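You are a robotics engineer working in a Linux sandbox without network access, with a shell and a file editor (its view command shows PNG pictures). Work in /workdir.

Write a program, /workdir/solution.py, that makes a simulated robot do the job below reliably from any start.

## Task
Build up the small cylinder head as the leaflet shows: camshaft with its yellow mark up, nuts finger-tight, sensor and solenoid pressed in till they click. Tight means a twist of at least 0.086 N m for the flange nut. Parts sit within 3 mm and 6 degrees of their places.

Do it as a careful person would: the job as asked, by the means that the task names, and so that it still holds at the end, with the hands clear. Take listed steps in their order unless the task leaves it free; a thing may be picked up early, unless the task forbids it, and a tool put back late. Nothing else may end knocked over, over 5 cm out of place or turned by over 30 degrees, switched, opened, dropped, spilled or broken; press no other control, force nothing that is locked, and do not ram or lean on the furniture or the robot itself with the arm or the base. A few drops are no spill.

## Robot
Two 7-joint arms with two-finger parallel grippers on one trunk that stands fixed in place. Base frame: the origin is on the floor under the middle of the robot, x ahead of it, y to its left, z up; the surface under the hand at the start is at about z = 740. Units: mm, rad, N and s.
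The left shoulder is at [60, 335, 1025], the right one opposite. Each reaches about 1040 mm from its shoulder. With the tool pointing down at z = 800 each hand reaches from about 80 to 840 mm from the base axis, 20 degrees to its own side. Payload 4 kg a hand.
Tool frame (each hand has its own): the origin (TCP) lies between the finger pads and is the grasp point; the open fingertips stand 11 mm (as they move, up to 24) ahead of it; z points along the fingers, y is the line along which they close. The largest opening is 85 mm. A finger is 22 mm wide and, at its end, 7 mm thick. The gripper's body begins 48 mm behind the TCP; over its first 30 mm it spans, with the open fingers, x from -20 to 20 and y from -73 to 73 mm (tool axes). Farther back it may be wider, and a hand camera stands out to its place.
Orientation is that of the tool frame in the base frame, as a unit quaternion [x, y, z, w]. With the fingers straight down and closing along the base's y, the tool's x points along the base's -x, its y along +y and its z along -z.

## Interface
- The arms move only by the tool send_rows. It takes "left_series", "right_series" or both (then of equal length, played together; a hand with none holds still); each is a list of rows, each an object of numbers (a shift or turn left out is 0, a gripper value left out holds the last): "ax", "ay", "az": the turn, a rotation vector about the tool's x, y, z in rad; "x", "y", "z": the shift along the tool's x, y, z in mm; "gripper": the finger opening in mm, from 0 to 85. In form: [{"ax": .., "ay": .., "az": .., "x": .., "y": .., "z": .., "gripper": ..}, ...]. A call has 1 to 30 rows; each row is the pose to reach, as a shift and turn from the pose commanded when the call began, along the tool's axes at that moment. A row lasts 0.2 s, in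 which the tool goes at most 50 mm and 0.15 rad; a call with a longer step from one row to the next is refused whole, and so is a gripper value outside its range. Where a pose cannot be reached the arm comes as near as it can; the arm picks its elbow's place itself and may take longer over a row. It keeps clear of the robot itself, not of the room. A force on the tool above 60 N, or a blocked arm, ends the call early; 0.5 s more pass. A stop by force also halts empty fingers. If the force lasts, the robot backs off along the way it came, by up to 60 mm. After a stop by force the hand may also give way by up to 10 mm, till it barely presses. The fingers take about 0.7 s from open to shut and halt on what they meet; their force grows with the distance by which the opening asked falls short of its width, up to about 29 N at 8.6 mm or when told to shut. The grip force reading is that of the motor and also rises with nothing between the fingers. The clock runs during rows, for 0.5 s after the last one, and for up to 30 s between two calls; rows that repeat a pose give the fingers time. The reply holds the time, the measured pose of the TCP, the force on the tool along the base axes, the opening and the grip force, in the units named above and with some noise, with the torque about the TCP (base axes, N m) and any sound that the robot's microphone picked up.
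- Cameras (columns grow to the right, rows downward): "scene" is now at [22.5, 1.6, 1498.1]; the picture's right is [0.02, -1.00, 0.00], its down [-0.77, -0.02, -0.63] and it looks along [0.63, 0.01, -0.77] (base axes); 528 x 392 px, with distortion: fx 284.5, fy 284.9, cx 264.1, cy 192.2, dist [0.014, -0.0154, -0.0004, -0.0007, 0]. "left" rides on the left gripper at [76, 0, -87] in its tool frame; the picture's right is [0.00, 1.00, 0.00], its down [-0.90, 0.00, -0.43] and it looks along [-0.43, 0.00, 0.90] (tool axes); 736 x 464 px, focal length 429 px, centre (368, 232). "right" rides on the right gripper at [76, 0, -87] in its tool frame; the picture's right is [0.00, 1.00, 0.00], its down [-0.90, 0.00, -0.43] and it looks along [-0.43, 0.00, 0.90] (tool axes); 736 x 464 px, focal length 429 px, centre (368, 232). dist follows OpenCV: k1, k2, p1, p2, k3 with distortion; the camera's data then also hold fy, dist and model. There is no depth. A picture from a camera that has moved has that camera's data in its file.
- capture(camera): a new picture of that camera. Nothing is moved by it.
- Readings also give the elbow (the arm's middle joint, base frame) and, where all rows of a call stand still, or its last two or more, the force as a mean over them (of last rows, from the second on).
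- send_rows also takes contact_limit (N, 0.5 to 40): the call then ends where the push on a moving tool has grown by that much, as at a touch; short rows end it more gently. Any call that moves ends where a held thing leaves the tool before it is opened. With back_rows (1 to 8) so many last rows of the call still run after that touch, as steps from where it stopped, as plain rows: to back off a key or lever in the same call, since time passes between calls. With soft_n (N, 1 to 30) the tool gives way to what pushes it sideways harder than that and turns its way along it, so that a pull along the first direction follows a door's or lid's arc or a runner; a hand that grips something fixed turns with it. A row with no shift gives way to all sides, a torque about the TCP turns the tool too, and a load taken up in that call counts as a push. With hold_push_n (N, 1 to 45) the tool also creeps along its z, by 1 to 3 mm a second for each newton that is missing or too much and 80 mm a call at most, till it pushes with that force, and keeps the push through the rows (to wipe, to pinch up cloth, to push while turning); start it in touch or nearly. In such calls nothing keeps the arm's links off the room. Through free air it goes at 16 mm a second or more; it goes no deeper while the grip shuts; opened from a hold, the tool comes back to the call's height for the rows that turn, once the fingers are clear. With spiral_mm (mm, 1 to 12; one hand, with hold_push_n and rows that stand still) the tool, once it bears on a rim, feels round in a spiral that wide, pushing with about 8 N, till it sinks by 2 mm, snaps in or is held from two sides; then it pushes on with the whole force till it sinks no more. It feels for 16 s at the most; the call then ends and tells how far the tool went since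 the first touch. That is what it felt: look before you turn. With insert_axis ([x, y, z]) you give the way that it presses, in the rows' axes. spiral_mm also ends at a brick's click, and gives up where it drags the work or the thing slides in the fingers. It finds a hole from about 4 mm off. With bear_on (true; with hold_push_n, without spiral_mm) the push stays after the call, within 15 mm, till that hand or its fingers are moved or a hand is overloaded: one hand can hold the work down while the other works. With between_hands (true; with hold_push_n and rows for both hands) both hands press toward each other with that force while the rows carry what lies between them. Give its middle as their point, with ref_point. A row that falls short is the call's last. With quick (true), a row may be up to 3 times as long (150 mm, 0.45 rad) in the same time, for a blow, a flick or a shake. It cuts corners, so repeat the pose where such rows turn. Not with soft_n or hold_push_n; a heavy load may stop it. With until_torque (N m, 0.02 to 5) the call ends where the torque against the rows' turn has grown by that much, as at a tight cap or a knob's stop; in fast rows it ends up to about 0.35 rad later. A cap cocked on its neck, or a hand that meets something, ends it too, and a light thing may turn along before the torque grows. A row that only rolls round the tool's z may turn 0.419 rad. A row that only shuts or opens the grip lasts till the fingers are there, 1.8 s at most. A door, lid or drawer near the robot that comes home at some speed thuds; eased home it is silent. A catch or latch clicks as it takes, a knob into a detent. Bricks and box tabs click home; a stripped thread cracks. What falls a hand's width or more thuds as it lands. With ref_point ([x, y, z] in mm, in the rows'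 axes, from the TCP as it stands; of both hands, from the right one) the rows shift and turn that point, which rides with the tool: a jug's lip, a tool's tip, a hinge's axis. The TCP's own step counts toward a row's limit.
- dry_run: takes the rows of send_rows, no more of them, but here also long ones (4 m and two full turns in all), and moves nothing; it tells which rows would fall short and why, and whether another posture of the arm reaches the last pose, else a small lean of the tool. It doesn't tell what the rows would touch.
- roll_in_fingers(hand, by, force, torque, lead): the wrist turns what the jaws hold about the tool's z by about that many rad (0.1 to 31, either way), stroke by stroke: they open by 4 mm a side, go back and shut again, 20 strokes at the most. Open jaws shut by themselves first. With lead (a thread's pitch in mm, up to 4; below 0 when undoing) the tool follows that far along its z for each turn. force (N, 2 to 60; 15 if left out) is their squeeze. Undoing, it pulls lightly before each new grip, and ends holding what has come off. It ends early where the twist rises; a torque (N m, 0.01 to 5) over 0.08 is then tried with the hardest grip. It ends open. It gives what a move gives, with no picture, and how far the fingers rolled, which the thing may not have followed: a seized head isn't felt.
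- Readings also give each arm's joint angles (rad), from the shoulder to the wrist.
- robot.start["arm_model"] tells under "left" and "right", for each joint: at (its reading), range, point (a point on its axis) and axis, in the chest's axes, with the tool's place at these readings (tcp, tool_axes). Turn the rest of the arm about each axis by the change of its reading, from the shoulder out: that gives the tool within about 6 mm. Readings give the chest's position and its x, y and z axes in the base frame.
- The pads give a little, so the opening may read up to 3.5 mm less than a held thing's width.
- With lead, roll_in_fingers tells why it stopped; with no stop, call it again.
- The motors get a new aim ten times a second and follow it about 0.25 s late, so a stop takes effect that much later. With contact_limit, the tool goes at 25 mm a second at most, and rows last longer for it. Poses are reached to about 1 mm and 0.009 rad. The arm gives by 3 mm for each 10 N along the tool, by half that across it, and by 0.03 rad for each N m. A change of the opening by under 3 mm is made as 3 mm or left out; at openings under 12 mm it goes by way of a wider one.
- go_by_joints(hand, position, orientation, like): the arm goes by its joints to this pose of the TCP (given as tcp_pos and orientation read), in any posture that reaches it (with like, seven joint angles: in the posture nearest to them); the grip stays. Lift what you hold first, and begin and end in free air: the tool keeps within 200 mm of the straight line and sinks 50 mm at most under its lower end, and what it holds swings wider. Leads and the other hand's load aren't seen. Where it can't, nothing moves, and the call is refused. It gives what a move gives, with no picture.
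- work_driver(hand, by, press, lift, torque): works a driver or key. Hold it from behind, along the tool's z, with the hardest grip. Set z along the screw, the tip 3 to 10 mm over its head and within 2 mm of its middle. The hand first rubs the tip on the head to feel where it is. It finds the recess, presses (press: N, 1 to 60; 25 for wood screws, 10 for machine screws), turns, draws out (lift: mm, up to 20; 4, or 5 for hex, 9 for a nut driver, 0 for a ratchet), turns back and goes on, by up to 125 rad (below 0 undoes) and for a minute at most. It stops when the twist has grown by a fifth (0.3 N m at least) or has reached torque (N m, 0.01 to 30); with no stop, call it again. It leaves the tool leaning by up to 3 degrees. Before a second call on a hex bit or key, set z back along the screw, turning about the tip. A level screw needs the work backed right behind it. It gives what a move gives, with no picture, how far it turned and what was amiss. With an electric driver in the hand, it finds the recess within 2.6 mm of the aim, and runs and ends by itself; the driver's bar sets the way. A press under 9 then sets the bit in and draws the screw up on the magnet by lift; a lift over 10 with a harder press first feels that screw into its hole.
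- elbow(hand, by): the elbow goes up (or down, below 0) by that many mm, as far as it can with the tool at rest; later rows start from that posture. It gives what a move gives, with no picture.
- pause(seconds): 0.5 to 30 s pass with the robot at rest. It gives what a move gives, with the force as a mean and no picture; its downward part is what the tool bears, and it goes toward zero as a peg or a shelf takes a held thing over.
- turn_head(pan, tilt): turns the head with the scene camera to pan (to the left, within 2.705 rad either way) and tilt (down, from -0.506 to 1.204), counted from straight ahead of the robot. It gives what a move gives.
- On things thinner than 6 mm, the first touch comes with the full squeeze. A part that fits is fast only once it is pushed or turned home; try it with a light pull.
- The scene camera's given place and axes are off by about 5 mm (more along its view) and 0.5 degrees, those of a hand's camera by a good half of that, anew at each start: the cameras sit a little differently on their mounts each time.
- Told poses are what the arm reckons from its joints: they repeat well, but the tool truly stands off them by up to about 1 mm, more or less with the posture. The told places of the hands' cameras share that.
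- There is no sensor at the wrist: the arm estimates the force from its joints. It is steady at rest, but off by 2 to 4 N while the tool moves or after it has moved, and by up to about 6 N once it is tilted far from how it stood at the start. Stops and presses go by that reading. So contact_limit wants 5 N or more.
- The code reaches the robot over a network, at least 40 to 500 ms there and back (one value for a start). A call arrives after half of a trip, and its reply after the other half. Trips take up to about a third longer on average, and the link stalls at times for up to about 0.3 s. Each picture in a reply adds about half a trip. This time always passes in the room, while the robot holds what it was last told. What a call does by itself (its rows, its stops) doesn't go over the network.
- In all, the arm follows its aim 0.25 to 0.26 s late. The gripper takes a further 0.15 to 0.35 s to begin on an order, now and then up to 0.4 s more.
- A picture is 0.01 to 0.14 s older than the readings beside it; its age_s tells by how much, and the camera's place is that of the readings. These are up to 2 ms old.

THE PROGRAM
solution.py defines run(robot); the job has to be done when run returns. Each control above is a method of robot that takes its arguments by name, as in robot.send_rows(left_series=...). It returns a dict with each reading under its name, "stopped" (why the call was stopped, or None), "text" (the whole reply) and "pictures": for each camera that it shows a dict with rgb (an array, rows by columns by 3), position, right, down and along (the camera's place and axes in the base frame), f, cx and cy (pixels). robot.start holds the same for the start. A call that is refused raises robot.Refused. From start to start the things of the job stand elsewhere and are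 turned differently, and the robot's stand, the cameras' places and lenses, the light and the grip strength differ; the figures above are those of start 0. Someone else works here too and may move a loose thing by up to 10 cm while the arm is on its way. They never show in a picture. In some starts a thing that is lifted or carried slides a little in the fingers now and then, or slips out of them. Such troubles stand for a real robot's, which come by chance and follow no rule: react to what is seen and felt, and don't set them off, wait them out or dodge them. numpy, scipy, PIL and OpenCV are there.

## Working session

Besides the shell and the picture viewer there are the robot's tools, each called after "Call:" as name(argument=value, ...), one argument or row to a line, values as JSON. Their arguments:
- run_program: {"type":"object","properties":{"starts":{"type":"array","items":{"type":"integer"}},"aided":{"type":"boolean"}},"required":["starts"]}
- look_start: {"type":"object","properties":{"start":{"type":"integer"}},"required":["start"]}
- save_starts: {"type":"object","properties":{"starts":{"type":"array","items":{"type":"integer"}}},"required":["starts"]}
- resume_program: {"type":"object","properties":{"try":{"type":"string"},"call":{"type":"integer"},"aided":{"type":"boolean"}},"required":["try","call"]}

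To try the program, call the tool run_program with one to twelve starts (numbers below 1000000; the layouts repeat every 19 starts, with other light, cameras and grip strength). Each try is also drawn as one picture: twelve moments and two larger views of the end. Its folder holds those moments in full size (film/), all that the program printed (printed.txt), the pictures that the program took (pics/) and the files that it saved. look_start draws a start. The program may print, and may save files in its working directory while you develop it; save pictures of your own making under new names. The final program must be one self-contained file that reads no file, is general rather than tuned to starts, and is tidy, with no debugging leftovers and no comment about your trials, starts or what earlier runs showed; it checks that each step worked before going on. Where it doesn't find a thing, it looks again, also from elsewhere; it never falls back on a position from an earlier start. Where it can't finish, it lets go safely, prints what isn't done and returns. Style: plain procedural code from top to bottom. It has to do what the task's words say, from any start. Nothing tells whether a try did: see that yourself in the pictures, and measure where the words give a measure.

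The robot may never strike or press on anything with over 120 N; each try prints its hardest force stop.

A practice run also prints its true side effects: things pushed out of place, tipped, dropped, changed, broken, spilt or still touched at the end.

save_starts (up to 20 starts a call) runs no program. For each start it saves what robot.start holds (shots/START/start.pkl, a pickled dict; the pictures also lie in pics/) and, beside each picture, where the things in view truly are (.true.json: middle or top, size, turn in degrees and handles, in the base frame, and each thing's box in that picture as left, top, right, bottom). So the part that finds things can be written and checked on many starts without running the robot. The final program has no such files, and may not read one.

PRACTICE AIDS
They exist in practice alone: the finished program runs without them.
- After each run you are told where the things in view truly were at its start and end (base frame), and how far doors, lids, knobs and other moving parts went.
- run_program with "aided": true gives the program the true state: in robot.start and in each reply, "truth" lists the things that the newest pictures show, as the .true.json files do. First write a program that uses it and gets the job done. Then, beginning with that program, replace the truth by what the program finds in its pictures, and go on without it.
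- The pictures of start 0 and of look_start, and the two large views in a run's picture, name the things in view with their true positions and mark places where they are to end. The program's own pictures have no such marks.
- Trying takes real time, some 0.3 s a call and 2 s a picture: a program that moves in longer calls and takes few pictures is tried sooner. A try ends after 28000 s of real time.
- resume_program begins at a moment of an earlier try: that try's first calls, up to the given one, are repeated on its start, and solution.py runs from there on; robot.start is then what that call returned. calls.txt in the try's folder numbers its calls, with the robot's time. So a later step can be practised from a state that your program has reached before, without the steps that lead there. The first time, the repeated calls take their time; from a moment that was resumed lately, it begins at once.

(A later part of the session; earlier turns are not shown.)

```bash
cd /workdir/dev; cat s1_shapes.py s2_sight.py
```

```text
"""Builds up the small cylinder head: tappets, camshaft, caps, nuts, solenoid and sensor.

Every thing is found by laying its drawn edges over the hand cameras' pictures. Each part is
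measured again in the fingers, set into its place by feel and then checked by sight.
Poses are 4 x 4 matrices in the base frame; lengths are in mm, angles in rad.
"""
from functools import cache
from itertools import product

import cv2
import numpy as np
from numpy import pi
from numpy.linalg import inv, norm
from scipy.spatial.transform import Rotation

# ---------------------------------------------------------------- poses

TABLE = 740.0
HANDS = ("left", "right")


def shift(x=0.0, y=0.0, z=0.0):
    pose = np.eye(4)
    pose[:3, 3] = x, y, z
    return pose


def turn(x=0.0, y=0.0, z=0.0):
    pose = np.eye(4)
    pose[:3, :3] = Rotation.from_rotvec([x, y, z]).as_matrix()
    return pose


def apply(pose, points):
    return np.asarray(points, float) @ pose[:3, :3].T + pose[:3, 3]


def pointing(point, yaw, tilt=0.0, roll=0.0):
    """Tool pose with the fingers down and the camera looking towards yaw; tilt leans them that way."""
    return shift(*point) @ turn(z=yaw) @ turn(y=-tilt) @ turn(x=roll) @ turn(y=pi)


def angles_of(pose):
    yaw, pitch, roll = Rotation.from_matrix((pose @ turn(y=pi))[:3, :3]).as_euler("ZYX")
    return np.array([yaw, -pitch, roll])


def heading(vector):
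    return np.arctan2(vector[1], vector[0])


def wrap(angle):
    return (angle + pi) % (2 * pi) - pi


def angle_between(a, b):
    return np.arccos(np.clip(a @ b / norm(a) / norm(b), -1, 1))


def cross(a, b):
    return np.array([a[1] * b[2] - a[2] * b[1], a[2] * b[0] - a[0] * b[2], a[0] * b[1] - a[1] * b[0]])


# ---------------------------------------------------------------- shapes of the things
# A shape has solids (upright rods and blocks), the edges that show in a picture, and the rods
# whose side outlines show.

def rod(z0, z1, radius, x=0.0, y=0.0):
    return {"round": True, "middle": np.array([x, y, (z0 + z1) / 2]),
            "half": np.array([radius, radius, (z1 - z0) / 2])}


def block(x0, x1, y0, y1, z0, z1):
    low, high = np.array([x0, y0, z0], float), np.array([x1, y1, z1], float)
    return {"round": False, "middle": (low + high) / 2, "half": np.abs(high - low) / 2}


def ring(z, radius, x=0.0, y=0.0, pitch=1.5):
    a = np.linspace(0, 2 * pi, max(16, int(2 * pi * radius / pitch)), endpoint=False) + 0.03
    return np.stack([x + radius * np.cos(a), y + radius * np.sin(a), z + 0 * a, -np.sin(a), np.cos(a), 0 * a], 1)


def line(a, b, pitch=1.5):
    a, b = np.array(a, float), np.array(b, float)
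    count = max(2, int(norm(b - a) / pitch))
    points = a + (b - a) * (np.arange(count)[:, None] + 0.5) / count
    return np.hstack([points, np.tile((b - a) / norm(b - a), (count, 1))])


def chain(corners, pitch=1.5):
    return np.vstack([line(a, b, pitch) for a, b in zip(corners, corners[1:])])


def rectangle(x0, x1, y0, y1, z, pitch=1.5):
    return chain([(x0, y0, z), (x1, y0, z), (x1, y1, z), (x0, y1, z), (x0, y0, z)], pitch)


def corners_of(solid):
    """Points whose hull is the solid."""
    if solid["round"]:
        around = [(np.cos(a), np.sin(a)) for a in np.arange(12) * pi / 6]
    else:
        around = [(-1, -1), (-1, 1), (1, 1), (1, -1)]
    return solid["middle"] + solid["half"] * np.array([(x, y, z) for x, y in around for z in (-1, 1)])


def shape(solids, edges, outlined=()):
    corners, edges = np.vstack([corners_of(solid) for solid in solids]), np.vstack(edges)
    return {"solids": list(solids), "edges": edges, "outlined": list(outlined), "corners": corners,
            "points": np.vstack([edges[:, :3], corners]), "middle": (corners.min(0) + corners.max(0)) / 2}


def stepped(steps, more_solids=(), more_edges=(), pitch=1.5):
    """A turned part from its steps (from, to, radius)."""
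    rods = [rod(*step) for step in steps]
    rings = [ring(z, radius, pitch=pitch) for z0, z1, radius in steps for z in (z0, z1)]
    return shape(rods + list(more_solids), rings + list(more_edges), rods)


def plug_shape(length):
    return stepped([(1.15, 15.45, 8.26), (15.45, 17.55, 8.44), (17.55, 23, 8.26), (23, 26, 12.42),
                    (26, length - 12, 11.35), (length - 11, length, 7.35)],
                   [rod(0, 2, 6.9), rod(26, length - 11, 10.4)], [ring(0, 6.9), ring(length - 11, 10.4, pitch=3)])


# The head's frame: x along the camshaft, towards the sensor's corner; z up from the table.
CAM_Y, CAM_Z, CAP_TOP, STUD_TOP, TUB_FLOOR, PORT_TOP = 14.0, 99.0, 119.0, 127.0, 58, 84.0
BORES = [(x, CAM_Y) for x in (-81, -29, 29, 81)]
SADDLES = [(x, CAM_Y) for x in (-55, 55)]
STUDS = [(x, y + side) for x, y in SADDLES for side in (-24, 24)]
PORTS = {"solenoid": (-5, -43), "sensor": (88, -43)}
BOLT_HOLES = [(90, 48), (0, 48), (-90, 48), (40, -43), (-88, -43)]
HEXAGON = [(7.6 * np.cos(a), 7.6 * np.sin(a)) for a in np.arange(7) * pi / 3]
PLUG_LENGTH = {"solenoid": 68.0, "sensor": 56.0}

SHAPES = {
    "head": shape(
        [block(-112, 112, -66, 66, 0, TUB_FLOOR), block(-116, 116, -66, 70, 0, 50)]
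        + [block(-112, 112, 60 * s, 66 * s, TUB_FLOOR, 63) for s in (-1, 1)]
        + [block(106 * s, 112 * s, -66, 66, TUB_FLOOR, 63) for s in (-1, 1)]
        + [rod(TUB_FLOOR, 70.5, 18.4, x, y) for x, y in BORES]
        + [rod(TUB_FLOOR, 82.6, 12.7, x, y) for x, y in PORTS.values()]
        + [block(x - 9, x + 9, y - 33, y + 33, TUB_FLOOR, CAM_Z) for x, y in SADDLES]
        + [rod(CAM_Z, STUD_TOP, 3.9, x, y) for x, y in STUDS],
        [rectangle(-111.9, 111.9, -65.9, 65.9, 63, 4)]
        + [ring(60, radius, x, y) for x, y in BOLT_HOLES for radius in (5.05, 9)]
        + [ring(z, radius, x, y, 3) for x, y in BORES for z, radius in ((71.7, 18.45), (70.5, 15.15))]
        + [ring(z, radius, x, y, 2) for x, y in PORTS.values() for z, radius in ((83.7, 12.7), (82.6, 8.55))]
        + [rectangle(x - 9.1, x + 9.1, y + 12.1 * s, y + 33.1 * s, CAM_Z, 4) for x, y in SADDLES for s in (-1, 1)]
        + [ring(STUD_TOP, 2.8, x, y) for x, y in STUDS]),
    "tappet": stepped([(0.9, 22.9, 15)], [rod(0, 24, 14.2)], [ring(24, 14.2, pitch=1)], pitch=2),
    # The camshaft's z runs along it, away from the flange; its x points to the yellow mark.
    "camshaft": stepped(
        [(-129.5, -118, 20.8), (-118, -87, 11.5), (-68.8, -66, 15.5), (-66, -44, 11.9), (-44, -41.2, 15.5),
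         (-23, 23, 11.5), (46.4, 63.6, 11.9), (87, 99.7, 11.5)],
        [rod(-118, 99, 11.4)] + [rod(z - 6, z + 6, 16) for z in (-81, -29, 29, 81)]
        + [rod(z - 6, z + 6, 10, y=y) for z, y in ((-81, -12.5), (-29, 12.5), (29, -12.5), (81, 12.5))],
        [ring(z + side, 16, pitch=2.5) for z in (-81, -29, 29, 81) for side in (-6.1, 6.1)], pitch=2.5),
    "cap": shape(
        [block(-9, 9, -24, 24, 0, 19.6)] + [rod(0, 19.4, 9.1, y=y) for y in (-24, 24)],
        [ring(z, radius, y=y, pitch=1.2) for y in (-24, 24) for z, radius in ((20, 4.38), (19.3, 9.1), (0, 4.38), (0, 9.1))]
        + [line([x, -15, 19.6], [x, 15, 19.6], 1.2) for x in (-9.07, 9.07)]
        + [chain([(x, 12 * np.cos(a), 12 * np.sin(a)) for a in np.linspace(0, pi, 13)]) for x in (-9.07, 9.07)]),
    "nut": shape([rod(0, 0.8, 8.48), rod(0, 12, 6.75)],
                 [ring(12, 4.2, pitch=0.8), ring(0, 4.2, pitch=0.8), ring(0.2, 8.48, pitch=1)]
                 + [chain([(x, y, z) for x, y in HEXAGON], 0.9) for z in (2.1, 12)]
                 + [line((x, y, 2.5), (x, y, 11.5), 1.2) for x, y in HEXAGON[1:]]),
    "solenoid": plug_shape(PLUG_LENGTH["solenoid"]),
    "sensor": plug_shape(PLUG_LENGTH["sensor"]),
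    "stand": shape([block(-60, 60, -25, 25, 0, 6)] + [rod(6, 31, 12.6, x) for x in (-35, 35)],
                   [rectangle(-60, 60, -25, 25, 6, 3)] + [ring(31, r, x) for x in (-35, 35) for r in (9, 12.6)]),
    "rest": shape([block(-85, 85, -35, 35, 0, 8)]
                  + [block(x - 6, x + 6, y - 6, y + 6, 8, 46) for x in (-55, 55) for y in (-24, 24)],
                  [rectangle(-85, 85, -35, 35, 8, 3)]),
    # The leaflet's frame lies in the middle of its lower edge; it leans back towards its y.
    "leaflet": shape(
        [block(-210, 210, y, 254, 0, 1.08 * y) for y in range(2, 203, 5)],
        [line([-210, 0, 2], [210, 0, 2], 4)] + [line([x, 0, 2], [x, 202, 218], 4) for x in (-210, 210)]),
}
FLANGE = stepped([(-129.5, -118, 20.8), (-118, -87, 11.5)])


TIP_RADIUS = 5.5  # of the rounded corners of the fingertips


def fingertip(gap):
    """How far the fingertips stand ahead of the TCP at this opening."""
    return np.sqrt(57.5 ** 2 - (gap / 2 - 5.5) ** 2) - 33.1


def finger_pads(gap):
    tip = fingertip(gap)
    return [block(-11, 11, side * gap / 2, side * (gap / 2 + 7), tip - 38, tip) for side in (-1, 1)]


def gripper_solids(gap):
    tip = fingertip(gap)
    solids = [block(-20, 20, -42, 42, -100, -48), rod(-300, -100, 40), block(60, 101, -17, 17, -120, -80),
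              block(35, 70, -8, 8, -130, -103), block(-56, -30, -17, 17, -123, -84),
              block(35, 82, -47, 47, -166, -143)]
    for side in (-1, 1):
        inner = side * gap / 2
        solids += [block(-8, 8, inner, inner + side * 13.5, tip - 38, tip - 6),
                   block(-14, 14, inner, inner + side * 33, tip - 60, tip - 42),
                   block(-19, 19, inner, inner + side * 17, tip - 60, tip - 36),
                   block(-19, 19, side * min(gap / 2, 10), side * (62 + gap / 6), -96, tip - 60)]
    return solids + finger_pads(gap)


def finger_edges(gap):
    tip, edges = fingertip(gap), []
    for side in (-1, 1):
        y = side * gap / 2
        edges += [line([-6, y, tip], [5, y, tip], 0.6), line([-10.9, y, tip - 6], [-10.9, y, tip - 30], 1),
                  line([10.9, y + side * 6.7, tip - 5], [10.9, y + side * 6.7, tip - 12], 0.7),
                  line([9.6, y + side * 1.5, tip - 1.3], [9.6, y + side * 5.7, tip - 1.3], 0.4)]
    return np.vstack(edges)


# ---------------------------------------------------------------- what the program knows

CAMERA_LEAN = np.arctan2(0.4289, 0.9033)
CAMERA_IN_TOOL = shift(76, 0, -87) @ turn(y=-CAMERA_LEAN) @ turn(z=pi / 2)

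STATE = {"robot": None, "reply": None, "snaps": 0}
ARMS = {hand: {"shoulder": np.array([60.0, 335.0 * side, 1025.0]), "side": side, "camera": CAMERA_IN_TOOL,
               "mount": np.eye(4), "held": None, "in_hand": None, "width": None} for hand, side in zip(HANDS, (1, -1))}
THINGS = []  # each has a kind, a pose (None while it is held) and, once it is in the head, a seat
MISSING = []  # the kind and the last known place of each part that has to be found anew
FAILED = []  # the hand and the tool's pose of each try that came to nothing
TABLE_GRID = np.stack(np.meshgrid(np.arange(150.0, 1050, 10), np.arange(-700.0, 700, 10), TABLE), -1)[:, :, 0]
BARE = np.zeros(TABLE_GRID.shape[:2], bool)  # where the table was last seen bare


def new_thing(kind, pose, score, fallen=False):
    return {"kind": kind, "pose": pose, "score": score, "fallen": fallen, "seat": None, "done": False}


def forget(things):
    THINGS[:] = [thing for thing in THINGS if not any(thing is old for old in things)]


def of_kind(kind):
    return [thing for thing in THINGS if thing["kind"] == kind]


def the(kind):
    return next(iter(of_kind(kind)), None)


def placed(but=None):
    return [thing for thing in THINGS if thing["pose"] is not None and thing is not but]


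def loose(kind):
    return [thing for thing in placed() if thing["kind"] == kind and thing["seat"] is None]


def tool_pose(hand):
    pose = shift(*STATE["reply"][hand + "_tcp_pos"])
    pose[:3, :3] = Rotation.from_quat(STATE["reply"][hand + "_orientation"]).as_matrix()
    return pose


def finger_gap(hand):
    return STATE["reply"][hand + "_finger_gap"]


# ---------------------------------------------------------------- pictures

def told_place(picture):
    told = shift(*picture["position"])
    told[:3, :3] = Rotation.from_matrix(np.stack([picture[k] for k in ("right", "down", "along")], 1)).as_matrix()
    return told


def shot_from(picture, hand, gap):
    """A hand camera's picture with all that is needed to measure in it."""
    told = told_place(picture)
    colours = np.asarray(picture["rgb"], np.float32)
    shot = {"hand": hand, "gap": gap, "told": told, "tool": told @ inv(ARMS[hand]["camera"]), "f": picture["f"],
            "centre": np.array([picture["cx"], picture["cy"]]), "colours": cv2.GaussianBlur(colours, (0, 0), 0.7)}
    smooth = cv2.GaussianBlur(colours, (0, 0), 1.2)
    shot["slopes"] = np.stack([cv2.Sobel(smooth, -1, 1, 0), cv2.Sobel(smooth, -1, 0, 1)], 2) / 8
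    covered = silhouette(shot, gripper_solids(gap), shot["tool"])
    if ARMS[hand]["held"]:
        covered |= silhouette(shot, SHAPES[ARMS[hand]["held"]["kind"]]["solids"], shot["tool"] @ ARMS[hand]["in_hand"])
    shot["covered"] = cv2.dilate(covered, np.ones((7, 7), np.uint8))
    return shot


def take_shot(hand):
    reply = STATE["robot"].capture(camera=hand)
    dev_shot(hand, reply)  # dev
    return shot_from(reply["pictures"][hand], hand, finger_gap(hand))


def camera_of(shot):
    return shot["told"] @ ARMS[shot["hand"]]["mount"]


def project(shot, points):
    local = apply(inv(camera_of(shot)), points)
    return local[..., :2] / np.maximum(local[..., 2:], 5.0) * shot["f"] + shot["centre"]


def on_level(shot, pixels, z):
    """The points at height z that these pixels show."""
    camera = camera_of(shot)
    flat = (np.asarray(pixels, float) - shot["centre"]) / shot["f"]
    rays = flat @ camera[:3, :2].T + camera[:3, 2]
    return camera[:3, 3] + rays * (z - camera[2, 3]) / np.minimum(rays[..., 2:], -1e-3)


def silhouette(shot, solids, pose):
    mask = np.zeros(shot["colours"].shape[:2], np.uint8)
    for solid in solids:
        points = apply(pose, corners_of(solid))
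        if apply(inv(camera_of(shot)), points)[:, 2].min() > 10:
            cv2.fillConvexPoly(mask, cv2.convexHull(np.round(project(shot, points)).astype(np.int32)), 1)
    return mask


def hidden(points, eye, solids):
    """Which points have one of the solids between them and the eye."""
    rays = eye - points
    rays[np.abs(rays) < 1e-6] = 1e-6
    result = np.zeros(len(points), bool)
    for solid in solids:
        start, half = points - solid["middle"], solid["half"] - 0.25
        a, b = (-half - start) / rays, (half - start) / rays
        enter, leave = np.minimum(a, b), np.maximum(a, b)
        if solid["round"]:
            speed, along = (rays[:, :2] ** 2).sum(1), (start[:, :2] * rays[:, :2]).sum(1)
            root = np.sqrt(np.maximum(along ** 2 - speed * ((start[:, :2] ** 2).sum(1) - half[0] ** 2), 0))
            enter[:, 0], leave[:, 0] = (-along - root) / speed, (-along + root) / speed
        result |= np.maximum(enter.max(1), 0) < np.minimum(leave.min(1), 1)
    return result


def visible_edges(form, pose, shot, others=None):
    """The shape's edges that should show. Without others, it lies in the fingers and only they cover it."""
    eye = camera_of(shot)[:3, 3]
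    local_eye, edges = apply(inv(pose), eye), [form["edges"]]
    for solid in form["outlined"]:
        towards, (radius, _, half) = (local_eye - solid["middle"])[:2], solid["half"]
        for side in (-1, 1):
            a = heading(towards) + side * np.arccos(min(1, radius / norm(towards)))
            point = solid["middle"] + [radius * np.cos(a), radius * np.sin(a), 0]
            edges.append(line(point - [0, 0, half], point + [0, 0, half]))
    edges = np.vstack(edges)
    points = apply(pose, edges[:, :3])
    pixels = project(shot, points)
    rows, columns = shot["covered"].shape
    shown = (pixels > 4).all(1) & (pixels < [columns - 5, rows - 5]).all(1)
    shown &= ~hidden(edges[:, :3], local_eye, form["solids"])
    if others is None:
        in_front = [(shot["tool"], finger_pads(shot["gap"] - 1.5))]
    else:
        in_front = [(thing["pose"], SHAPES[thing["kind"]]["solids"]) for thing in others]
        shown &= sample(shot["covered"], pixels) == 0
    for place, solids in in_front:
        back = inv(place)
        shown[shown] = ~hidden(apply(back, points[shown]), apply(back, eye), solids)
    return edges[shown]


def sample(image, pixels):
    pixels = np.clip(np.round(pixels), 0, [image.shape[1] - 1, image.shape[0] - 1]).astype(int)
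    return image[pixels[..., 1], pixels[..., 0]]


def in_picture(edges, pose, shot):
    """Edge points in the camera's frame, their pixels and the edges' normals there."""
    local = inv(camera_of(shot)) @ pose
    points, tangents = apply(local, edges[:, :3]), edges[:, 3:] @ local[:3, :3].T
    flat = points[:, :2] / points[:, 2:]
    normals = (tangents[:, :2] - flat * tangents[:, 2:])[:, ::-1] * [1, -1]
    return points, flat * shot["f"] + shot["centre"], normals / (norm(normals, axis=1, keepdims=True) + 1e-9)


def edge_equations(edges, pose, shot, reach):
    """For each edge point: how it moves with a twist in the camera's frame, how far off the
    picture's edge lies (within reach pixels), and how clear that edge is."""
    points, pixels, normals = in_picture(edges, pose, shot)
    steps = np.arange(-reach - 1, reach + 1.01, 0.5)
    profiles = 0
    for aside in (-1, 0, 1):
        at = (pixels + aside * normals[:, ::-1] * [-1, 1])[:, None] + steps[:, None] * normals[:, None]
        profiles = profiles + cv2.remap(shot["colours"], at.astype(np.float32), None, cv2.INTER_LINEAR) / 3
    slope = norm(profiles[:, 2:] - profiles[:, :-2], axis=2) / np.sqrt(3)
    steps, before, here, after = steps[2:-2], slope[:, :-2], slope[:, 1:-1], slope[:, 2:]
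    peaks = here * (here >= before) * (here > after) * np.exp(-0.5 * (steps / (0.6 * reach)) ** 2)
    pick = np.arange(len(edges)), peaks.argmax(1)
    a, b, c = before[pick], here[pick], after[pick]
    offsets = steps[pick[1]] + 0.25 * np.clip((a - c) / np.minimum(a - 2 * b + c, -1e-6), -1, 1)
    clarity = np.clip((b - 2) / 12, 0, 1) * (peaks.max(1) > 0)
    depth = points[:, 2:]
    gain = np.hstack([normals, -(normals * points[:, :2]).sum(1, keepdims=True) / depth]) * shot["f"] / depth
    return np.hstack([gain, np.cross(points, gain)]), offsets, clarity


def robust_step(matrix, offsets, clarity, reach, slack, so_far):
    """The least-squares step that heeds no stray edges and keeps within about the slack."""
    step = np.zeros(len(slack))
    for scale in (reach, reach / 2, reach / 4, reach / 4):
        weights = 0.25 * clarity / (1 + ((offsets - matrix @ step) / max(scale, 0.5)) ** 2)
        step = np.linalg.solve((matrix.T * weights) @ matrix + np.diag(slack ** -2.0),
                               (matrix.T * weights) @ offsets - so_far / slack ** 2)
    return step


def twist_seen(frame, shot):
    """Turns a twist in this frame into one in the camera's frame."""
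    local = inv(camera_of(shot)) @ frame
    axes = local[:3, :3]
    return np.block([[axes, np.cross(local[:3, 3], axes.T).T], [np.zeros((3, 3)), axes]])


def twisted(pose, frame, twist):
    return frame @ shift(*twist[:3]) @ turn(*twist[3:]) @ inv(frame) @ pose


def fit(form, pose, shots, slack, others=None, axes=np.eye(4), reaches=(4, 3, 2, 2)):
    """Lays the shape onto the pictures. Slack is how far it may shift along and turn about the
    axes. Gives the pose and the share of its edges that the pictures bear out."""
    slack, so_far = np.maximum(slack, 1e-5), np.zeros(6)
    for number, reach in enumerate(reaches):
        if number in (0, len(reaches) - 2):
            views = [(shot, visible_edges(form, pose, shot, others)) for shot in shots]
        if sum(len(edges) for _, edges in views) < 25 * len(shots):
            return pose, 0.0
        frame, equations = axes.copy(), []
        frame[:3, 3] = apply(pose, form["middle"])
        for shot, edges in views:
            if len(edges):
                matrix, offsets, clarity = edge_equations(edges, pose, shot, reach)
                equations.append((matrix @ twist_seen(frame, shot), offsets, clarity))
        matrix, offsets, clarity = (np.concatenate(part) for part in zip(*equations))
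        step = robust_step(matrix, offsets, clarity, reach, slack, so_far)
        pose, so_far = twisted(pose, frame, step), so_far + step
    return pose, float(np.mean(clarity * np.exp(-0.5 * ((offsets - matrix @ step) / 0.7) ** 2)))


def best_match(form, pose, moves, shot, others=None):
    """Tries these moves on the shape; gives the pose whose edges the picture shows best, and how well."""
    edges = visible_edges(form, pose, shot, others)
    if len(edges) < 25:
        return pose, 0.0
    edges, poses = edges[::1 + len(edges) // 250], moves @ pose
    normals = in_picture(edges, pose, shot)[2].astype(np.float32)
    pixels = project(shot, edges[:, :3] @ poses[:, :3, :3].transpose(0, 2, 1) + poses[:, None, :3, 3])
    slopes = np.einsum("snac,na->snc", sample(shot["slopes"], pixels), normals)
    scores = np.minimum(norm(slopes, axis=2) / 20, 1).mean(1)
    return poses[scores.argmax()], float(scores.max())


def shifts(xs, ys, zs):
    """All the shifts by these amounts."""
    amounts = np.stack(np.meshgrid(xs, ys, zs), -1).reshape(-1, 3)
    moves = np.tile(np.eye(4), (len(amounts), 1, 1))
    moves[:, :3, 3] = amounts
    return moves


def slide(form, pose, shot, span, others):
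    """Shifts the shape over the table, by up to span mm, to where it matches best."""
    pixel = norm(camera_of(shot)[:3, 3] - apply(pose, form["middle"])) / shot["f"]
    steps = np.linspace(-span, span, 2 * int(span / pixel / 1.5) + 1)
    return best_match(form, pose, shifts(steps, steps, 0), shot, others)


def calibrate(hand, shots, head):
    """Finds how the camera truly sits on the hand, from views of the head and of the fingers."""
    form, count = SHAPES["head"], len(shots)
    slack = np.r_[[5] * 3, [0.02] * 3, 30, 30, 1, 1e-3, 1e-3, 0.3, [0.3, 0.3, 0.3, 5e-4, 5e-4, 5e-4] * count]
    so_far = np.zeros(len(slack))
    for number, shot in enumerate(shots):
        pose = max((slide(form, head @ turn(z=a), shot, 17, []) for a in (-0.025, 0, 0.025)), key=lambda f: f[1])[0]
        pose = fit(form, pose, [shot], (9, 9, 5, 0.01, 0.01, 0.1), [], reaches=(5, 4, 3, 2))[0]
        off = inv(head) @ pose
        so_far[12 + 6 * number:][:6] = np.r_[off[:3, 3], Rotation.from_matrix(off[:3, :3]).as_rotvec()]
    for attempt, reach in enumerate((3, 3, 4, 3, 2, 2)):
        equations = []
        for number, shot in enumerate(shots):
            own = slice(12 + 6 * number, 18 + 6 * number)
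            pose = twisted(head, head, so_far[own])
            matrix, offsets, clarity = edge_equations(visible_edges(form, pose, shot, []), pose, shot, reach)
            rows = np.zeros((len(matrix), len(slack)))
            rows[:, :6] = -matrix
            rows[:, 6:12] = rows[:, own] = matrix @ twist_seen(head, shot)
            equations.append((rows, offsets, clarity))
            if attempt >= 2:
                edges = finger_edges(shot["gap"])
                matrix, offsets, clarity = edge_equations(edges, shot["tool"], shot, reach)
                equations.append((np.pad(-matrix, ((0, 0), (0, len(slack) - 6))), offsets, clarity))
        matrix, offsets, clarity = (np.concatenate(part) for part in zip(*equations))
        step = robust_step(matrix, offsets, clarity, reach, slack, so_far)
        ARMS[hand]["mount"] = ARMS[hand]["mount"] @ shift(*step[:3]) @ turn(*step[3:6])
        head, so_far = twisted(head, head, step[6:12]), so_far + step
    dev("calibrated", hand, so_far[:3], np.degrees(so_far[3:6]), "head", head[:3, 3], np.degrees(heading(head[:3, 0])), "views", so_far[12:].reshape(-1, 6)[:, :3].ravel())  # dev
    return head, float(np.mean(clarity * np.exp(-0.5 * (offsets / 0.7) ** 2)))
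```

```bash
cd /workdir/dev; cat s3_find.py s3_hunt.py s4_motion.py
```

```text
# ---------------------------------------------------------------- finding the things

COUNTS = {"head": 1, "leaflet": 1, "stand": 1, "camshaft": 1, "solenoid": 1, "sensor": 1, "cap": 2, "tappet": 4, "nut": 4}
BY_SIZE = (("head",), ("leaflet",), ("stand",), ("camshaft",), ("solenoid", "sensor", "cap"), ("tappet",), ("nut",))
ON_REST = shift(z=45) @ turn(y=pi / 2) @ turn(z=pi)


def outline(length, width, corner, z, offset):
    """Points round a rounded rectangle, offset outwards."""
    points = rectangle(-length / 2, length / 2, -width / 2, width / 2, z, (length + width) / 14)[:, :3]
    core = np.clip(points, [corner - length / 2, corner - width / 2, z], [length / 2 - corner, width / 2 - corner, z])
    return core + (points - core) / norm(points - core, axis=1, keepdims=True) * (corner + offset)


def lying(kind, pose, length, width, corner, z, turns):
    """One way for a thing to lie: its pose, and the patch that it then covers as seen from above."""
    margin = 2 + width / 16
    return {"kind": kind, "pose": pose, "z": z, "length": length, "width": width, "turns": turns,
            "yaws": [0.0] if length == width else np.arange(0, pi, pi / np.ceil(pi * length / 3 / margin)),
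            "inside": np.vstack([outline(length, width, corner, z, -margin),
                                 outline(length - width / 2, width / 2, corner / 2, z, -margin / 2)]),
            "outside": outline(length, width, corner, z, 1 + margin)}


def lying_plug(kind):
    length = PLUG_LENGTH[kind]
    pose = shift(26 - length / 2, 0, 12.42) @ turn(y=pi / 2 + 1.1 / (length - 38)) @ shift(z=-26)
    return lying(kind, pose, length, 22, 11, 12, (0, pi))


def leaning_leaflet():
    def along_edges(margin):
        corners = np.array([(-210, 130), (-210, 0), (210, 0), (210, 130)]) + margin * np.array([(-1, 0), (-1, -1), (1, -1), (1, 0)])
        points = chain([(*corner, 0) for corner in corners], 22)
        return np.stack([points[:, 0], points[:, 1] - 40, 1.08 * np.maximum(points[:, 1], 0)], 1)
    return {"kind": "leaflet", "pose": shift(y=-40), "z": 43, "length": 200, "width": 150, "turns": (0,),
            "yaws": np.arange(-0.85, 0.85, 0.07) - pi / 2, "inside": along_edges(-14), "outside": along_edges(14)}


WAYS = [lying("head", np.eye(4), 224, 132, 16, 63, (0, pi)), leaning_leaflet(),
        lying("stand", np.eye(4), 120, 50, 8, 6, (0,)), lying("camshaft", ON_REST, 170, 70, 10, 8, (0, pi)),
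        lying_plug("solenoid"), lying_plug("sensor"), lying("cap", turn(z=pi / 2), 66, 18, 9, 19, (0,)),
        lying("tappet", np.eye(4), 30, 30, 15, 24, (0,)), lying("nut", np.eye(4), 17, 17, 8.5, 8, (0,))]


def usual_way(kind):
    return next(way["pose"] for way in WAYS if way["kind"] == kind)


def tints(shot):
    """Maps of what is not the red table, and of how blue, yellow and light it is beside the table."""
    if "thing" not in shot:
        red, green, blue = np.log(shot["colours"] + 12).transpose(2, 0, 1)
        redness = red - 2 * green + blue
        table = redness > min(0.12, np.percentile(redness, 95))
        level = max(0.2, np.median(redness[table]))
        shot["yellow"], shot["light"] = (m - np.median(m[table]) for m in (green - blue, green))
        shot["blue"] = np.clip((blue - red - np.median((blue - red)[table]) - 0.5) / 0.15, 0, 1)
        shot["thing"] = np.clip((0.62 - redness / level) / 0.35, 0, 1) * (1 - shot["blue"])
        bare = cv2.morphologyEx(np.uint8(redness > 0.5 * level), cv2.MORPH_OPEN, np.ones((9, 9), np.uint8))
        _, labels, sizes, _ = cv2.connectedComponentsWithStats(bare)
        shot["bare"] = bare * (sizes[labels, cv2.CC_STAT_AREA] > 4000)
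        shot["table"] = np.zeros_like(bare)
        if shot["bare"].any():
            cv2.fillConvexPoly(shot["table"], cv2.convexHull(cv2.findNonZero(np.uint8(shot["bare"]))), 1)
    return shot


def shown_at(shot, points, covered):
    pixels = project(shot, points)
    rows, columns = covered.shape
    return pixels, (pixels > 0).all(-1) & (pixels < [columns, rows]).all(-1) & (sample(covered, pixels) == 0)


def patches(way, shot, covered):
    """Where the picture shows a patch like this one, as poses on the table, the likeliest first."""
    strength = tints(shot)["blue" if way["kind"] == "stand" else "thing"]
    scale = shot["f"] / (camera_of(shot)[2, 3] - TABLE - way["z"])
    stride = max(2, int(scale * (1 + way["width"] / 16)))
    around = cv2.blur(strength, (1 + int(0.9 * way["width"] * scale),) * 2)
    wider = cv2.blur(strength, (1 + int(2.2 * way["width"] * scale),) * 2)
    rows, columns = np.nonzero(((around > 0.45) & (wider < 0.9) & (shot["table"] > covered))[::stride, ::stride])
    if not len(rows):
        return []
    places = on_level(shot, np.stack([columns, rows], 1) * stride, TABLE + way["z"]) - [0, 0, way["z"]]
    contrasts = []
    for yaw in way["yaws"]:
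        means = []
        for points in (way["inside"], way["outside"]):
            pixels, shown = shown_at(shot, places[:, None] + apply(turn(z=yaw), points), covered)
            means.append((sample(strength, pixels) * shown).sum(1) / np.maximum(shown.sum(1), 1))
            means[0] = means[0] * (shown.mean(1) > 0.6)
        contrasts.append(means[0] - means[1])
    best, yaws, found = np.max(contrasts, 0), np.array(way["yaws"])[np.argmax(contrasts, 0)], []
    while best.max() > (0.45 if way["length"] == way["width"] else 0.6) and len(found) < COUNTS[way["kind"]] + 2:
        k = best.argmax()
        found.append((shift(*places[k]) @ turn(z=yaws[k]), best[k]))
        best[norm(places - places[k], axis=1) < way["width"]] = 0
    return found


def floor_at(point):
    """How high a part lies here: on the table, or on the plate of the stand or the rest."""
    for thing in of_kind("stand") + of_kind("rest"):
        plate = SHAPES[thing["kind"]]["solids"][0]
        if (np.abs(apply(inv(thing["pose"]), point)) < plate["half"])[:2].all():
            return 2 * plate["half"][2]
    return 0.0


def measure(kind, pose, shot, others, span):
    """Fits a loose thing to the picture, searching by span mm. Gives its pose and how well it fits."""
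    form = SHAPES[kind]
    middle = shift(*apply(pose, form["middle"]))
    pose = max((slide(form, middle @ turn(z=a) @ inv(middle) @ pose, shot, span, others)
                for a in ((-0.06, -0.03, 0, 0.03, 0.06) if kind == "camshaft" else (0,))), key=lambda f: f[1])[0]
    tilt = 0.03 if kind in PLUG_LENGTH else 0.003
    turns = (-0.35, 0, 0.35) if kind == "nut" else (0,)
    return max((fit(form, pose @ turn(z=a), [shot], (4, 4, 0.7, tilt, tilt, 0.15), others) for a in turns), key=lambda f: f[1])


def streaks(pose, shots):
    """How uneven a tappet's top end looks: the closed end is an even mirror (under 1), the open one is not."""
    face = {**SHAPES["tappet"], "edges": np.vstack([ring(24, radius) for radius in (3, 6, 9)]), "outlined": []}
    for shot in sorted(shots, key=lambda shot: angle_between(camera_of(shot)[:3, 3] - pose[:3, 3], pose[:3, 2])):
        points = apply(pose, visible_edges(face, pose, shot, of_kind("head"))[:, :3])
        if len(points) > len(face["edges"]) / 2:
            slopes, colours = (sample(shot[name], project(shot, points)) for name in ("slopes", "colours"))
            return np.median(norm(slopes[..., 1], axis=1) / (colours[:, 1] + 12)) / 0.038
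    return 1.0


def yellowness(points, shot):
    return sample(tints(shot)["yellow"], project(shot, points)).mean()


def looks_like(kind, pose, shot):
    """Tells apart what the edges don't: the two plugs, and the ends of a tappet."""
    if kind in PLUG_LENGTH or kind == "cap":
        points = apply(pose, line([0, -12, 20], [0, 12, 20])[:, :3] if kind == "cap" else ring(35, 6)[:, :3])
        dark = sample(tints(shot)["light"], project(shot, points)).mean() < 0.15
        return (yellowness(points, shot) > 0.05) == (kind == "solenoid") and (dark or kind != "sensor")
    return kind != "tappet" or streaks(pose, [shot]) < 1


def centre_of(thing):
    return apply(thing["pose"], SHAPES[thing["kind"]]["middle"])


def cover(covered, shot, thing):
    """Marks the thing's pixels as explained, but for plates on which other parts may lie."""
    solids = SHAPES[thing["kind"]]["solids"][thing["kind"] in ("stand", "rest"):]
    covered |= cv2.dilate(silhouette(shot, solids, thing["pose"]), None)


def guesses(way, shot, covered):
    """The things that may lie in this way where the picture is not yet explained."""
    kind, found = way["kind"], []
    for place, contrast in patches(way, shot, covered):
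        if not sample(covered, project(shot, place[:3, 3] + [0, 0, way["z"]])):
            place = shift(z=floor_at(place[:3, 3]) * (way["width"] < 40)) @ place
            pose, score = max((measure(kind, place @ turn(z=a) @ way["pose"], shot, of_kind("head") + of_kind("leaflet"),
                                       3 + way["length"] / 14) for a in way["turns"]), key=lambda f: f[1])
            if score * contrast > (0.3 if way["length"] == way["width"] else 0.22) and looks_like(kind, pose, shot):
                found.append(new_thing(kind, pose, score * contrast))
    return found


def detect(shot, kinds, covered):
    """Notes the things of these kinds that the picture shows: large ones first, and of like size the clearest."""
    for group in BY_SIZE:
        found = [thing for way in WAYS if way["kind"] in set(group) & set(kinds) for thing in guesses(way, shot, covered)]
        room = dict(COUNTS)
        for thing in sorted(found, key=lambda thing: -thing["score"]):
            if room[thing["kind"]] and not sample(covered, project(shot, centre_of(thing))):
                room[thing["kind"]] -= 1
                forget(of_kind({"stand": "stand", "camshaft": "rest"}.get(thing["kind"])))
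                THINGS.append(thing)
                cover(covered, shot, thing)
                if thing["kind"] == "camshaft":
                    THINGS.append(new_thing("rest", thing["pose"] @ inv(ON_REST), thing["score"]))
                    covered |= silhouette(shot, SHAPES["rest"]["solids"], THINGS[-1]["pose"])


def in_view(thing, shot):
    return shown_at(shot, apply(thing["pose"], SHAPES[thing["kind"]]["corners"]), shot["covered"])[1].mean() > 0.9


def note_things(shot, kinds):
    """Brings the list of things up to date with a picture from above."""
    stale = [thing for kind in kinds for thing in loose(kind) if not thing["fallen"] and in_view(thing, shot)]
    forget(stale)
    covered = shot["covered"].copy()
    for thing in placed():
        cover(covered, shot, thing)
    detect(shot, kinds, covered)
    for thing in stale:
        kind, pose = thing["kind"], thing["pose"]
        if not sample(covered, project(shot, centre_of(thing))) and len(of_kind(kind)) < COUNTS[kind]:
            if measure(kind, pose, shot, placed(), 3)[1] > 0.45:
                THINGS.append(thing)
    pixels, shown = shown_at(shot, TABLE_GRID, shot["covered"])
    BARE[shown] = sample(tints(shot)["bare"], pixels[shown]) > 0
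    dev("   things", *["%s%s%.2f" % (t["kind"][:3], _f(np.round(centre_of(t)[:2])), t["score"]) for t in placed() if t["seat"] is None and t["kind"] in kinds and in_view(t, shot)])  # dev


def strays(shot, kind):
    """Places on the table where something of about this part's size shows that no known thing explains."""
    covered = shot["covered"].copy()
    for thing in placed():
        covered |= silhouette(shot, SHAPES[thing["kind"]]["solids"][thing["kind"] == "stand":], thing["pose"])
    odd = (tints(shot)["thing"] > 0.5) & (cv2.erode(np.uint8(shot["table"] > covered), np.ones((7, 7), np.uint8)) > 0)
    length, places = np.ptp(SHAPES[kind]["corners"], axis=0).max(), []
    odd = cv2.morphologyEx(cv2.morphologyEx(np.uint8(odd), cv2.MORPH_CLOSE, None), cv2.MORPH_OPEN, None)
    for blob in cv2.findContours(odd, cv2.RETR_EXTERNAL, cv2.CHAIN_APPROX_SIMPLE)[0]:
        middle, size, _ = cv2.minAreaRect(np.float32(on_level(shot, blob[:, 0], TABLE + 12)[:, :2]))
        if 0.3 * length < max(size) < 1.5 * length + 10 and min(size) > 4:
            places.append((abs(max(size) - length), np.array([*middle, TABLE + 12])))
    return [place for _, place in sorted(places, key=lambda p: p[0])]


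# ---------------------------------------------------------------- finding a part that lies anyhow

def new_edges(shot):
    """For each of twelve directions, how clearly each pixel shows an edge that no known thing explains."""
    if "new edges" not in shot:
        strengths = norm(shot["slopes"], axis=2)
        across, down = np.take_along_axis(shot["slopes"], strengths.argmax(2)[..., None, None], 3)[..., 0].transpose(2, 0, 1)
        directions = np.arange(12)[:, None, None] * pi / 12
        maps = np.clip(strengths.max(2) / 10 - 0.15, 0, 1) * np.maximum(np.cos(2 * (np.arctan2(down, across) - directions)), 0) ** 3
        maps = np.float32(maps * (1 - shot["covered"]))
        for thing in placed():
            edges = visible_edges(SHAPES[thing["kind"]], thing["pose"], shot, placed(thing))
            _, pixels, normals = in_picture(edges, thing["pose"], shot)
            for pixel, normal, direction in zip(pixels, normals, direction_of(normals)):
                ends = [np.round(pixel + side * normal[::-1] * [-1, 1]).astype(int).tolist() for side in (-3, 3)]
                for near in range(direction - 2, direction + 3):
                    cv2.line(maps[near % 12], *ends, 0, 3)
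        shot["new edges"] = maps
    return shot["new edges"]


def direction_of(normals):
    return np.round(np.arctan2(normals[:, 1], normals[:, 0]) * 12 / pi).astype(int) % 12


def edge_answers(maps, edges, pose, offsets, shot):
    """How well the maps bear these edges out, for the pose shifted by each of the offsets."""
    points, _, normals = in_picture(edges, pose, shot)
    x, y, depth = np.float32(offsets @ camera_of(shot)[:3, :3]).T[:, :, None] + np.float32(points).T[:, None]
    scale, (rows, columns) = np.float32(shot["f"]) / depth, maps.shape[1:]
    column, row = (np.clip(v * scale + np.float32(c + 0.5), 0, n - 1).astype(np.int32)
                   for v, c, n in zip((x, y), shot["centre"], (columns, rows)))
    return maps.ravel()[row * columns + column + np.int32(direction_of(normals) * rows * columns)].mean(1)


def attitudes(kind):
    """All the ways in which such a part may be turned, in steps that move its ends by a few mm."""
    step, lowest = {"nut": (0.4, 0), "tappet": (0.26, 0), "cap": (0.17, 0.7), "camshaft": (0.045, 1.3)}.get(kind, (0.16, 0))
    highest = pi / 2 if kind in ("tappet", "cap") else pi - lowest
    axes = [turn(z=yaw) @ turn(y=tilt) for tilt in np.linspace(lowest, highest, 1 + 2 * round((highest - lowest) / step / 2))
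            for yaw in np.linspace(0, 2 * pi, 1 + int(2 * pi * np.sin(tilt) / step), endpoint=False)]
    rolls = {"cap": [turn(z=a) @ turn(x=pi / 2) for a in np.arange(12) * pi / 6], "nut": [turn(z=a) for a in np.arange(3) * pi / 9]}
    return [axis @ roll for axis in axes for roll in rolls.get(kind, [np.eye(4)])]


def places_near(point, radius, form):
    """Where the middle of such a shape may lie near the point: on the table, in the head or on top of things."""
    half = form["corners"].max(0) - form["middle"]
    steps = np.arange(-radius, radius + 1, 3.0)
    places = shifts(steps + point[0], steps + point[1], np.arange(half.min(), 145, 3.0) + TABLE)[:, :3, 3]
    heights = height_map(placed())
    floor = cv2.morphologyEx(np.minimum(heights, TUB_FLOOR), cv2.MORPH_OPEN, np.ones((55, 55), np.uint8))
    top = cv2.dilate(heights, np.ones((int(2 * half.max()),) * 2, np.uint8))
    low, high = (TABLE + sample(m, places[:, :2] - MAP_CORNER) for m in (floor, top))
    return places[(norm(places[:, :2] - point[:2], axis=1) <= radius) & (places[:, 2] > low + half.min() - 2)
                  & (places[:, 2] < high + min(half.max(), 1.3 * half.min()) + 2)]


def borne_out(form, pose, shots):
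    """Fits the shape; gives its pose and how well the pictures show it, by edges that nothing else explains."""
    pose, score = fit(form, pose, shots, (3, 3, 3, 0.2, 0.2, 0.2), placed(), reaches=(5, 4, 3, 2, 2))
    fresh, count, whole = 0.0, 0, 0
    for shot in shots:
        edges = visible_edges(form, pose, shot, placed())
        if len(edges):
            fresh += len(edges) * edge_answers(new_edges(shot), edges, pose, np.zeros((1, 3)), shot)[0]
        count, whole = count + len(edges), whole + len(visible_edges(form, pose, shot))
    return pose, np.sqrt(score * fresh / max(count, 0.55 * whole, 1))


def hunt(kind, shots, point, radius):
    """Tries every pose near the point on pictures from several sides; gives the best one and how well it fits."""
    form = SHAPES[kind]
    places = places_near(point, radius, form)
    middle, tries = places.mean(0), []
    spread = [np.stack([cv2.blur(cv2.dilate(m, None), (3, 3)) for m in new_edges(shot)]) for shot in shots]
    for attitude in attitudes(kind):
        pose, answers = shift(*middle) @ attitude @ shift(*-form["middle"]), np.zeros(len(places))
        for shot, maps in zip(shots, spread):
            edges = visible_edges(form, pose, shot)
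            if len(edges):
                answers += edge_answers(maps, edges[::1 + len(edges) // 60], pose, places - middle, shot)
        tries.append((answers.max(), shift(*(places[answers.argmax()] - middle)) @ pose))
    fits = [borne_out(form, pose, shots) for _, pose in sorted(tries, key=lambda t: -t[0])[:32]]
    STATE["fits"] = fits  # dev
    pose, score = max(fits, key=lambda f: f[1])
    return brought_to_rest(kind, right_way_round(kind, pose, shots)), score


def mark_roll(shot, pose):
    """By how much the yellow mark stands turned about the camshaft, or None where it doesn't show."""
    angles = np.arange(-pi, pi, 0.005)
    outwards = np.stack([np.cos(angles), np.sin(angles), 0 * angles], 1)
    points = apply(pose, 21 * outwards + np.multiply.outer([-126, -124, -122], [0, 0, 1])[:, None])
    towards = camera_of(shot)[:3, 3] - points[1]
    pixels, shown = shown_at(shot, points, shot["covered"])
    shown = shown.all(0) & ((towards * (outwards @ pose[:3, :3].T)).sum(1) > 0.3 * norm(towards, axis=1))
    if shown.sum() < 300:
        return None
    yellow = cv2.remap(tints(shot)["yellow"], np.float32(pixels[:, shown]), None, cv2.INTER_LINEAR).mean(0)
    plain, full = np.median(yellow), np.sort(yellow)[-25]
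    weights = np.clip(2 * (yellow - plain) / max(full - plain, 0.01) - 0.5, 0, 1)
    return heading(weights @ outwards[shown]) if full > plain + 0.15 else None


def right_way_round(kind, pose, shots):
    """Settles what the edges leave open: which end of a tappet is closed, and where the camshaft's mark is."""
    if kind == "tappet":
        return min((pose, pose @ shift(z=24) @ turn(x=pi)), key=lambda option: streaks(option, shots))
    if kind == "camshaft":
        rolls = [roll for roll in (mark_roll(shot, pose) for shot in shots) if roll is not None]
        return pose @ turn(z=heading([np.cos(rolls).sum(), np.sin(rolls).sum()]))
    return pose


def brought_to_rest(kind, pose):
    """Sets a part that stands about upright quite upright, and one that about touches a floor onto it."""
    form = SHAPES[kind]
    if abs(pose[2, 2]) > 0.997:
        middle = shift(*apply(pose, form["middle"]))
        pose = middle @ turn(*cross(pose[:3, 2] * np.sign(pose[2, 2]), [0, 0, 1])) @ inv(middle) @ pose
    lowest = apply(pose, form["points"])[:, 2].min() - TABLE
    above = min((lowest - floor for floor in (floor_at(pose[:3, 3]), TUB_FLOOR)), key=abs)
    return shift(z=-above) @ pose if -5 < above < 1.5 else pose


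# ---------------------------------------------------------------- moving the arms

UPPER_ARM, FOREARM, WRIST = 420.8, 314.3, 309.5
FAR_REACH, NEAR_REACH = 728.0, 258.0


def wrist_from_shoulder(hand, pose):
    return pose[:3, 3] - WRIST * pose[:3, 2] - ARMS[hand]["shoulder"]


def twist_about(axis, a, b):
    return np.arctan2(cross(a, b) @ axis, a @ b)


def joints_for(hand, pose, swivel):
    """The seven joint angles for a tool pose, with the elbow up and swung out by swivel."""
    mirror = np.array([1, ARMS[hand]["side"], 1])
    span, tool_x, tool_z = (v * mirror for v in (wrist_from_shoulder(hand, pose), pose[:3, 0], pose[:3, 2]))
    length = norm(span)
    out = np.array([-span[1], span[0], 0]) / norm(span[:2])
    aside = np.cos(swivel) * cross(span, out) / length + np.sin(swivel) * out
    lift = np.arccos(np.clip((UPPER_ARM ** 2 + length ** 2 - FOREARM ** 2) / (2 * UPPER_ARM * length), -1, 0.9999))
    upper = np.cos(lift) * span / length + np.sin(lift) * aside
    fore = (span - UPPER_ARM * upper) / FOREARM
    elbow, wrist = cross(upper, fore), cross(fore, tool_z)
    way = 1 if wrist @ elbow > -0.3 * norm(wrist) * norm(elbow) else -1
    return np.array([-heading(upper), np.arccos(upper[2]), twist_about(upper, [-upper[1], upper[0], 0], elbow),
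                     angle_between(upper, fore), twist_about(fore, elbow, way * wrist),
                     way * angle_between(fore, tool_z), twist_about(tool_z, way * wrist, cross(tool_x, tool_z))])


def posture(hand, pose):
    """How awkward a pose is for the arm (infinite beyond its reach), and the best joint angles for it."""
    span = wrist_from_shoulder(hand, pose)
    length, across = norm(span), max(0, *(-ARMS[hand]["side"] * y for y in (pose[1, 3], span[1] + ARMS[hand]["shoulder"][1])))
    if not NEAR_REACH < length < FAR_REACH + 0.1 or across > 320:
        return np.inf, None
    best = np.inf, None
    for swivel in (0.3, 0.6, 0.0):
        joints = joints_for(hand, pose, swivel)
        if abs(joints[5]) < 1.95 and abs(joints[6]) < 2.9:
            cost = (3 * (swivel - 0.3) ** 2 + max(0, (abs(joints[5]) - 1.6) / 0.3) ** 2 + 30 * max(0, 0.25 - joints[1]) ** 2
                    + 2 * max(0, abs(joints[6]) - 1.9) ** 2)
            best = min(best, (cost, joints), key=lambda option: option[0])
            if cost < 0.27:
                break
    return best[0] + max(0, (length - 670) / 45) ** 2 + max(0, (310 - length) / 50) ** 2 + (across / 220) ** 2, best[1]


def within_reach(hand, pose):
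    """The pose, drawn level towards the shoulder as far as the arm's length needs it."""
    span = wrist_from_shoulder(hand, pose)
    too_far = norm(span[:2]) - np.sqrt(FAR_REACH ** 2 - span[2] ** 2)
    return shift(*(-max(too_far, 0) * span[:2] / norm(span[:2]))) @ pose


def note_reply(hand, reply):
    STATE["reply"] = reply
    STATE["snaps"] += "snap" in reply["text"]
    if reply["stopped"] or dev_extra(reply): dev("   reply", hand, str(reply["stopped"]).split("; the commanded")[0], "|", dev_extra(reply), dev_state(hand))  # dev
    return reply


def rows_for(hand, poses, grip=None):
    here, turned, rows = inv(tool_pose(hand)), np.zeros(3), []
    for pose in poses:
        local = here @ pose
        shortest = Rotation.from_matrix(local[:3, :3]).as_rotvec()
        turned = shortest * (1 - 2 * pi / norm(shortest)) if norm(shortest - turned) > pi else shortest
        rows.append(dict(zip(("x", "y", "z", "ax", "ay", "az"), map(float, [*local[:3, 3], *turned]))))
        if grip is not None:
            rows[-1]["gripper"] = float(np.clip(grip, 0, 85))
    return {hand + "_series": rows}


def send(hand, poses, grip=None, **options):
    """One call that takes the tool through these poses."""
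    return note_reply(hand, STATE["robot"].send_rows(**rows_for(hand, poses, grip), **options))


def path_between(start, goal, step):
    """Poses from start to goal that set off and arrive gently."""
    first, change = angles_of(start), angles_of(goal) - angles_of(start)
    change[0] = wrap(change[0])
    count = int(max(norm(goal[:3, 3] - start[:3, 3]) / step, norm(change) / 0.13)) + 2
    shares = np.cumsum([0.5] + [1] * (count - 2) + [0.5]) / (count - 1)
    return [pointing(start[:3, 3] + (goal[:3, 3] - start[:3, 3]) * s, *(first + change * s)) for s in shares]


def follow(hand, path, grip=None, **options):
    """Takes the tool along the path; tells whether it got through without a stop."""
    for first in range(0, len(path), 22):
        if send(hand, [within_reach(hand, pose) for pose in path[first:first + 22]], grip, **options)["stopped"]:
            return False
    return True


def go(hand, goal, step=30.0, grip=None, **options):
    return follow(hand, path_between(tool_pose(hand), goal, step), grip, **options)


def is_at(hand, goal, distance=5.0, angle=0.04):
    off = inv(goal) @ tool_pose(hand)
    return norm(off[:3, 3]) < distance and Rotation.from_matrix(off[:3, :3]).magnitude() < angle


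def settle(hand, goal):
    """Takes out what the arm is still off its goal."""
    for _ in range(2):
        if is_at(hand, goal, 0.4, 0.006):
            break
        go(hand, goal)
    dev("   settled", (inv(goal) @ tool_pose(hand)))  # dev


def raised(pose, z):
    return shift(z=max(0, z - pose[2, 3])) @ pose


def swing(hand, goal):
    """Goes through free air by the joints, into the easiest posture for the goal or for a pose above it."""
    robot = STATE["robot"]
    for like_planned in (True, False):
        for rise in (0, 110, 200):
            pose = within_reach(hand, shift(z=rise) @ goal)
            joints = posture(hand, pose)[1]
            wish = {"like": joints.tolist()} if like_planned and joints is not None else {}
            try:
                reply = robot.go_by_joints(hand=hand, position=pose[:3, 3].tolist(),
                                           orientation=Rotation.from_matrix(pose[:3, :3]).as_quat().tolist(), **wish)
            except robot.Refused as why:
                dev("   refused", like_planned, rise, str(why))  # dev
                continue
            return not note_reply(hand, reply)["stopped"]
    return go(hand, goal)


def travel(hand, goal, grip=None):
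    """Up, across over everything, and down to the goal."""
    start, goal = tool_pose(hand), within_reach(hand, goal)
    height = clear_height(start, goal)
    if start[2, 3] < height - 5 and not go(hand, raised(start, height), 42):
        return False
    if not swing(hand, within_reach(hand, raised(goal, height))):
        return False
    if not is_at(hand, goal) or (grip is not None and abs(grip - finger_gap(hand)) > 3):
        go(hand, goal, 42, grip)
    return is_at(hand, goal, 12, 0.06)


def viewpoint(camera_place, yaw, lean=0.0):
    """The tool pose that puts the camera there, looking down and by lean towards yaw."""
    pose = pointing((0, 0, 0), yaw, lean - CAMERA_LEAN)
    return shift(*(np.array(camera_place) - apply(pose, CAMERA_IN_TOOL[:3, 3]))) @ pose


def park(hand):
    side = ARMS[hand]["side"]
    goal = pointing((330, 540 * side, TABLE + 290), pi + 0.6 * side, -0.2)
    if not is_at(hand, goal, 30, 0.3):
        travel(hand, goal)


def make_way_for(hand):
    park("right" if hand == "left" else "left")
```

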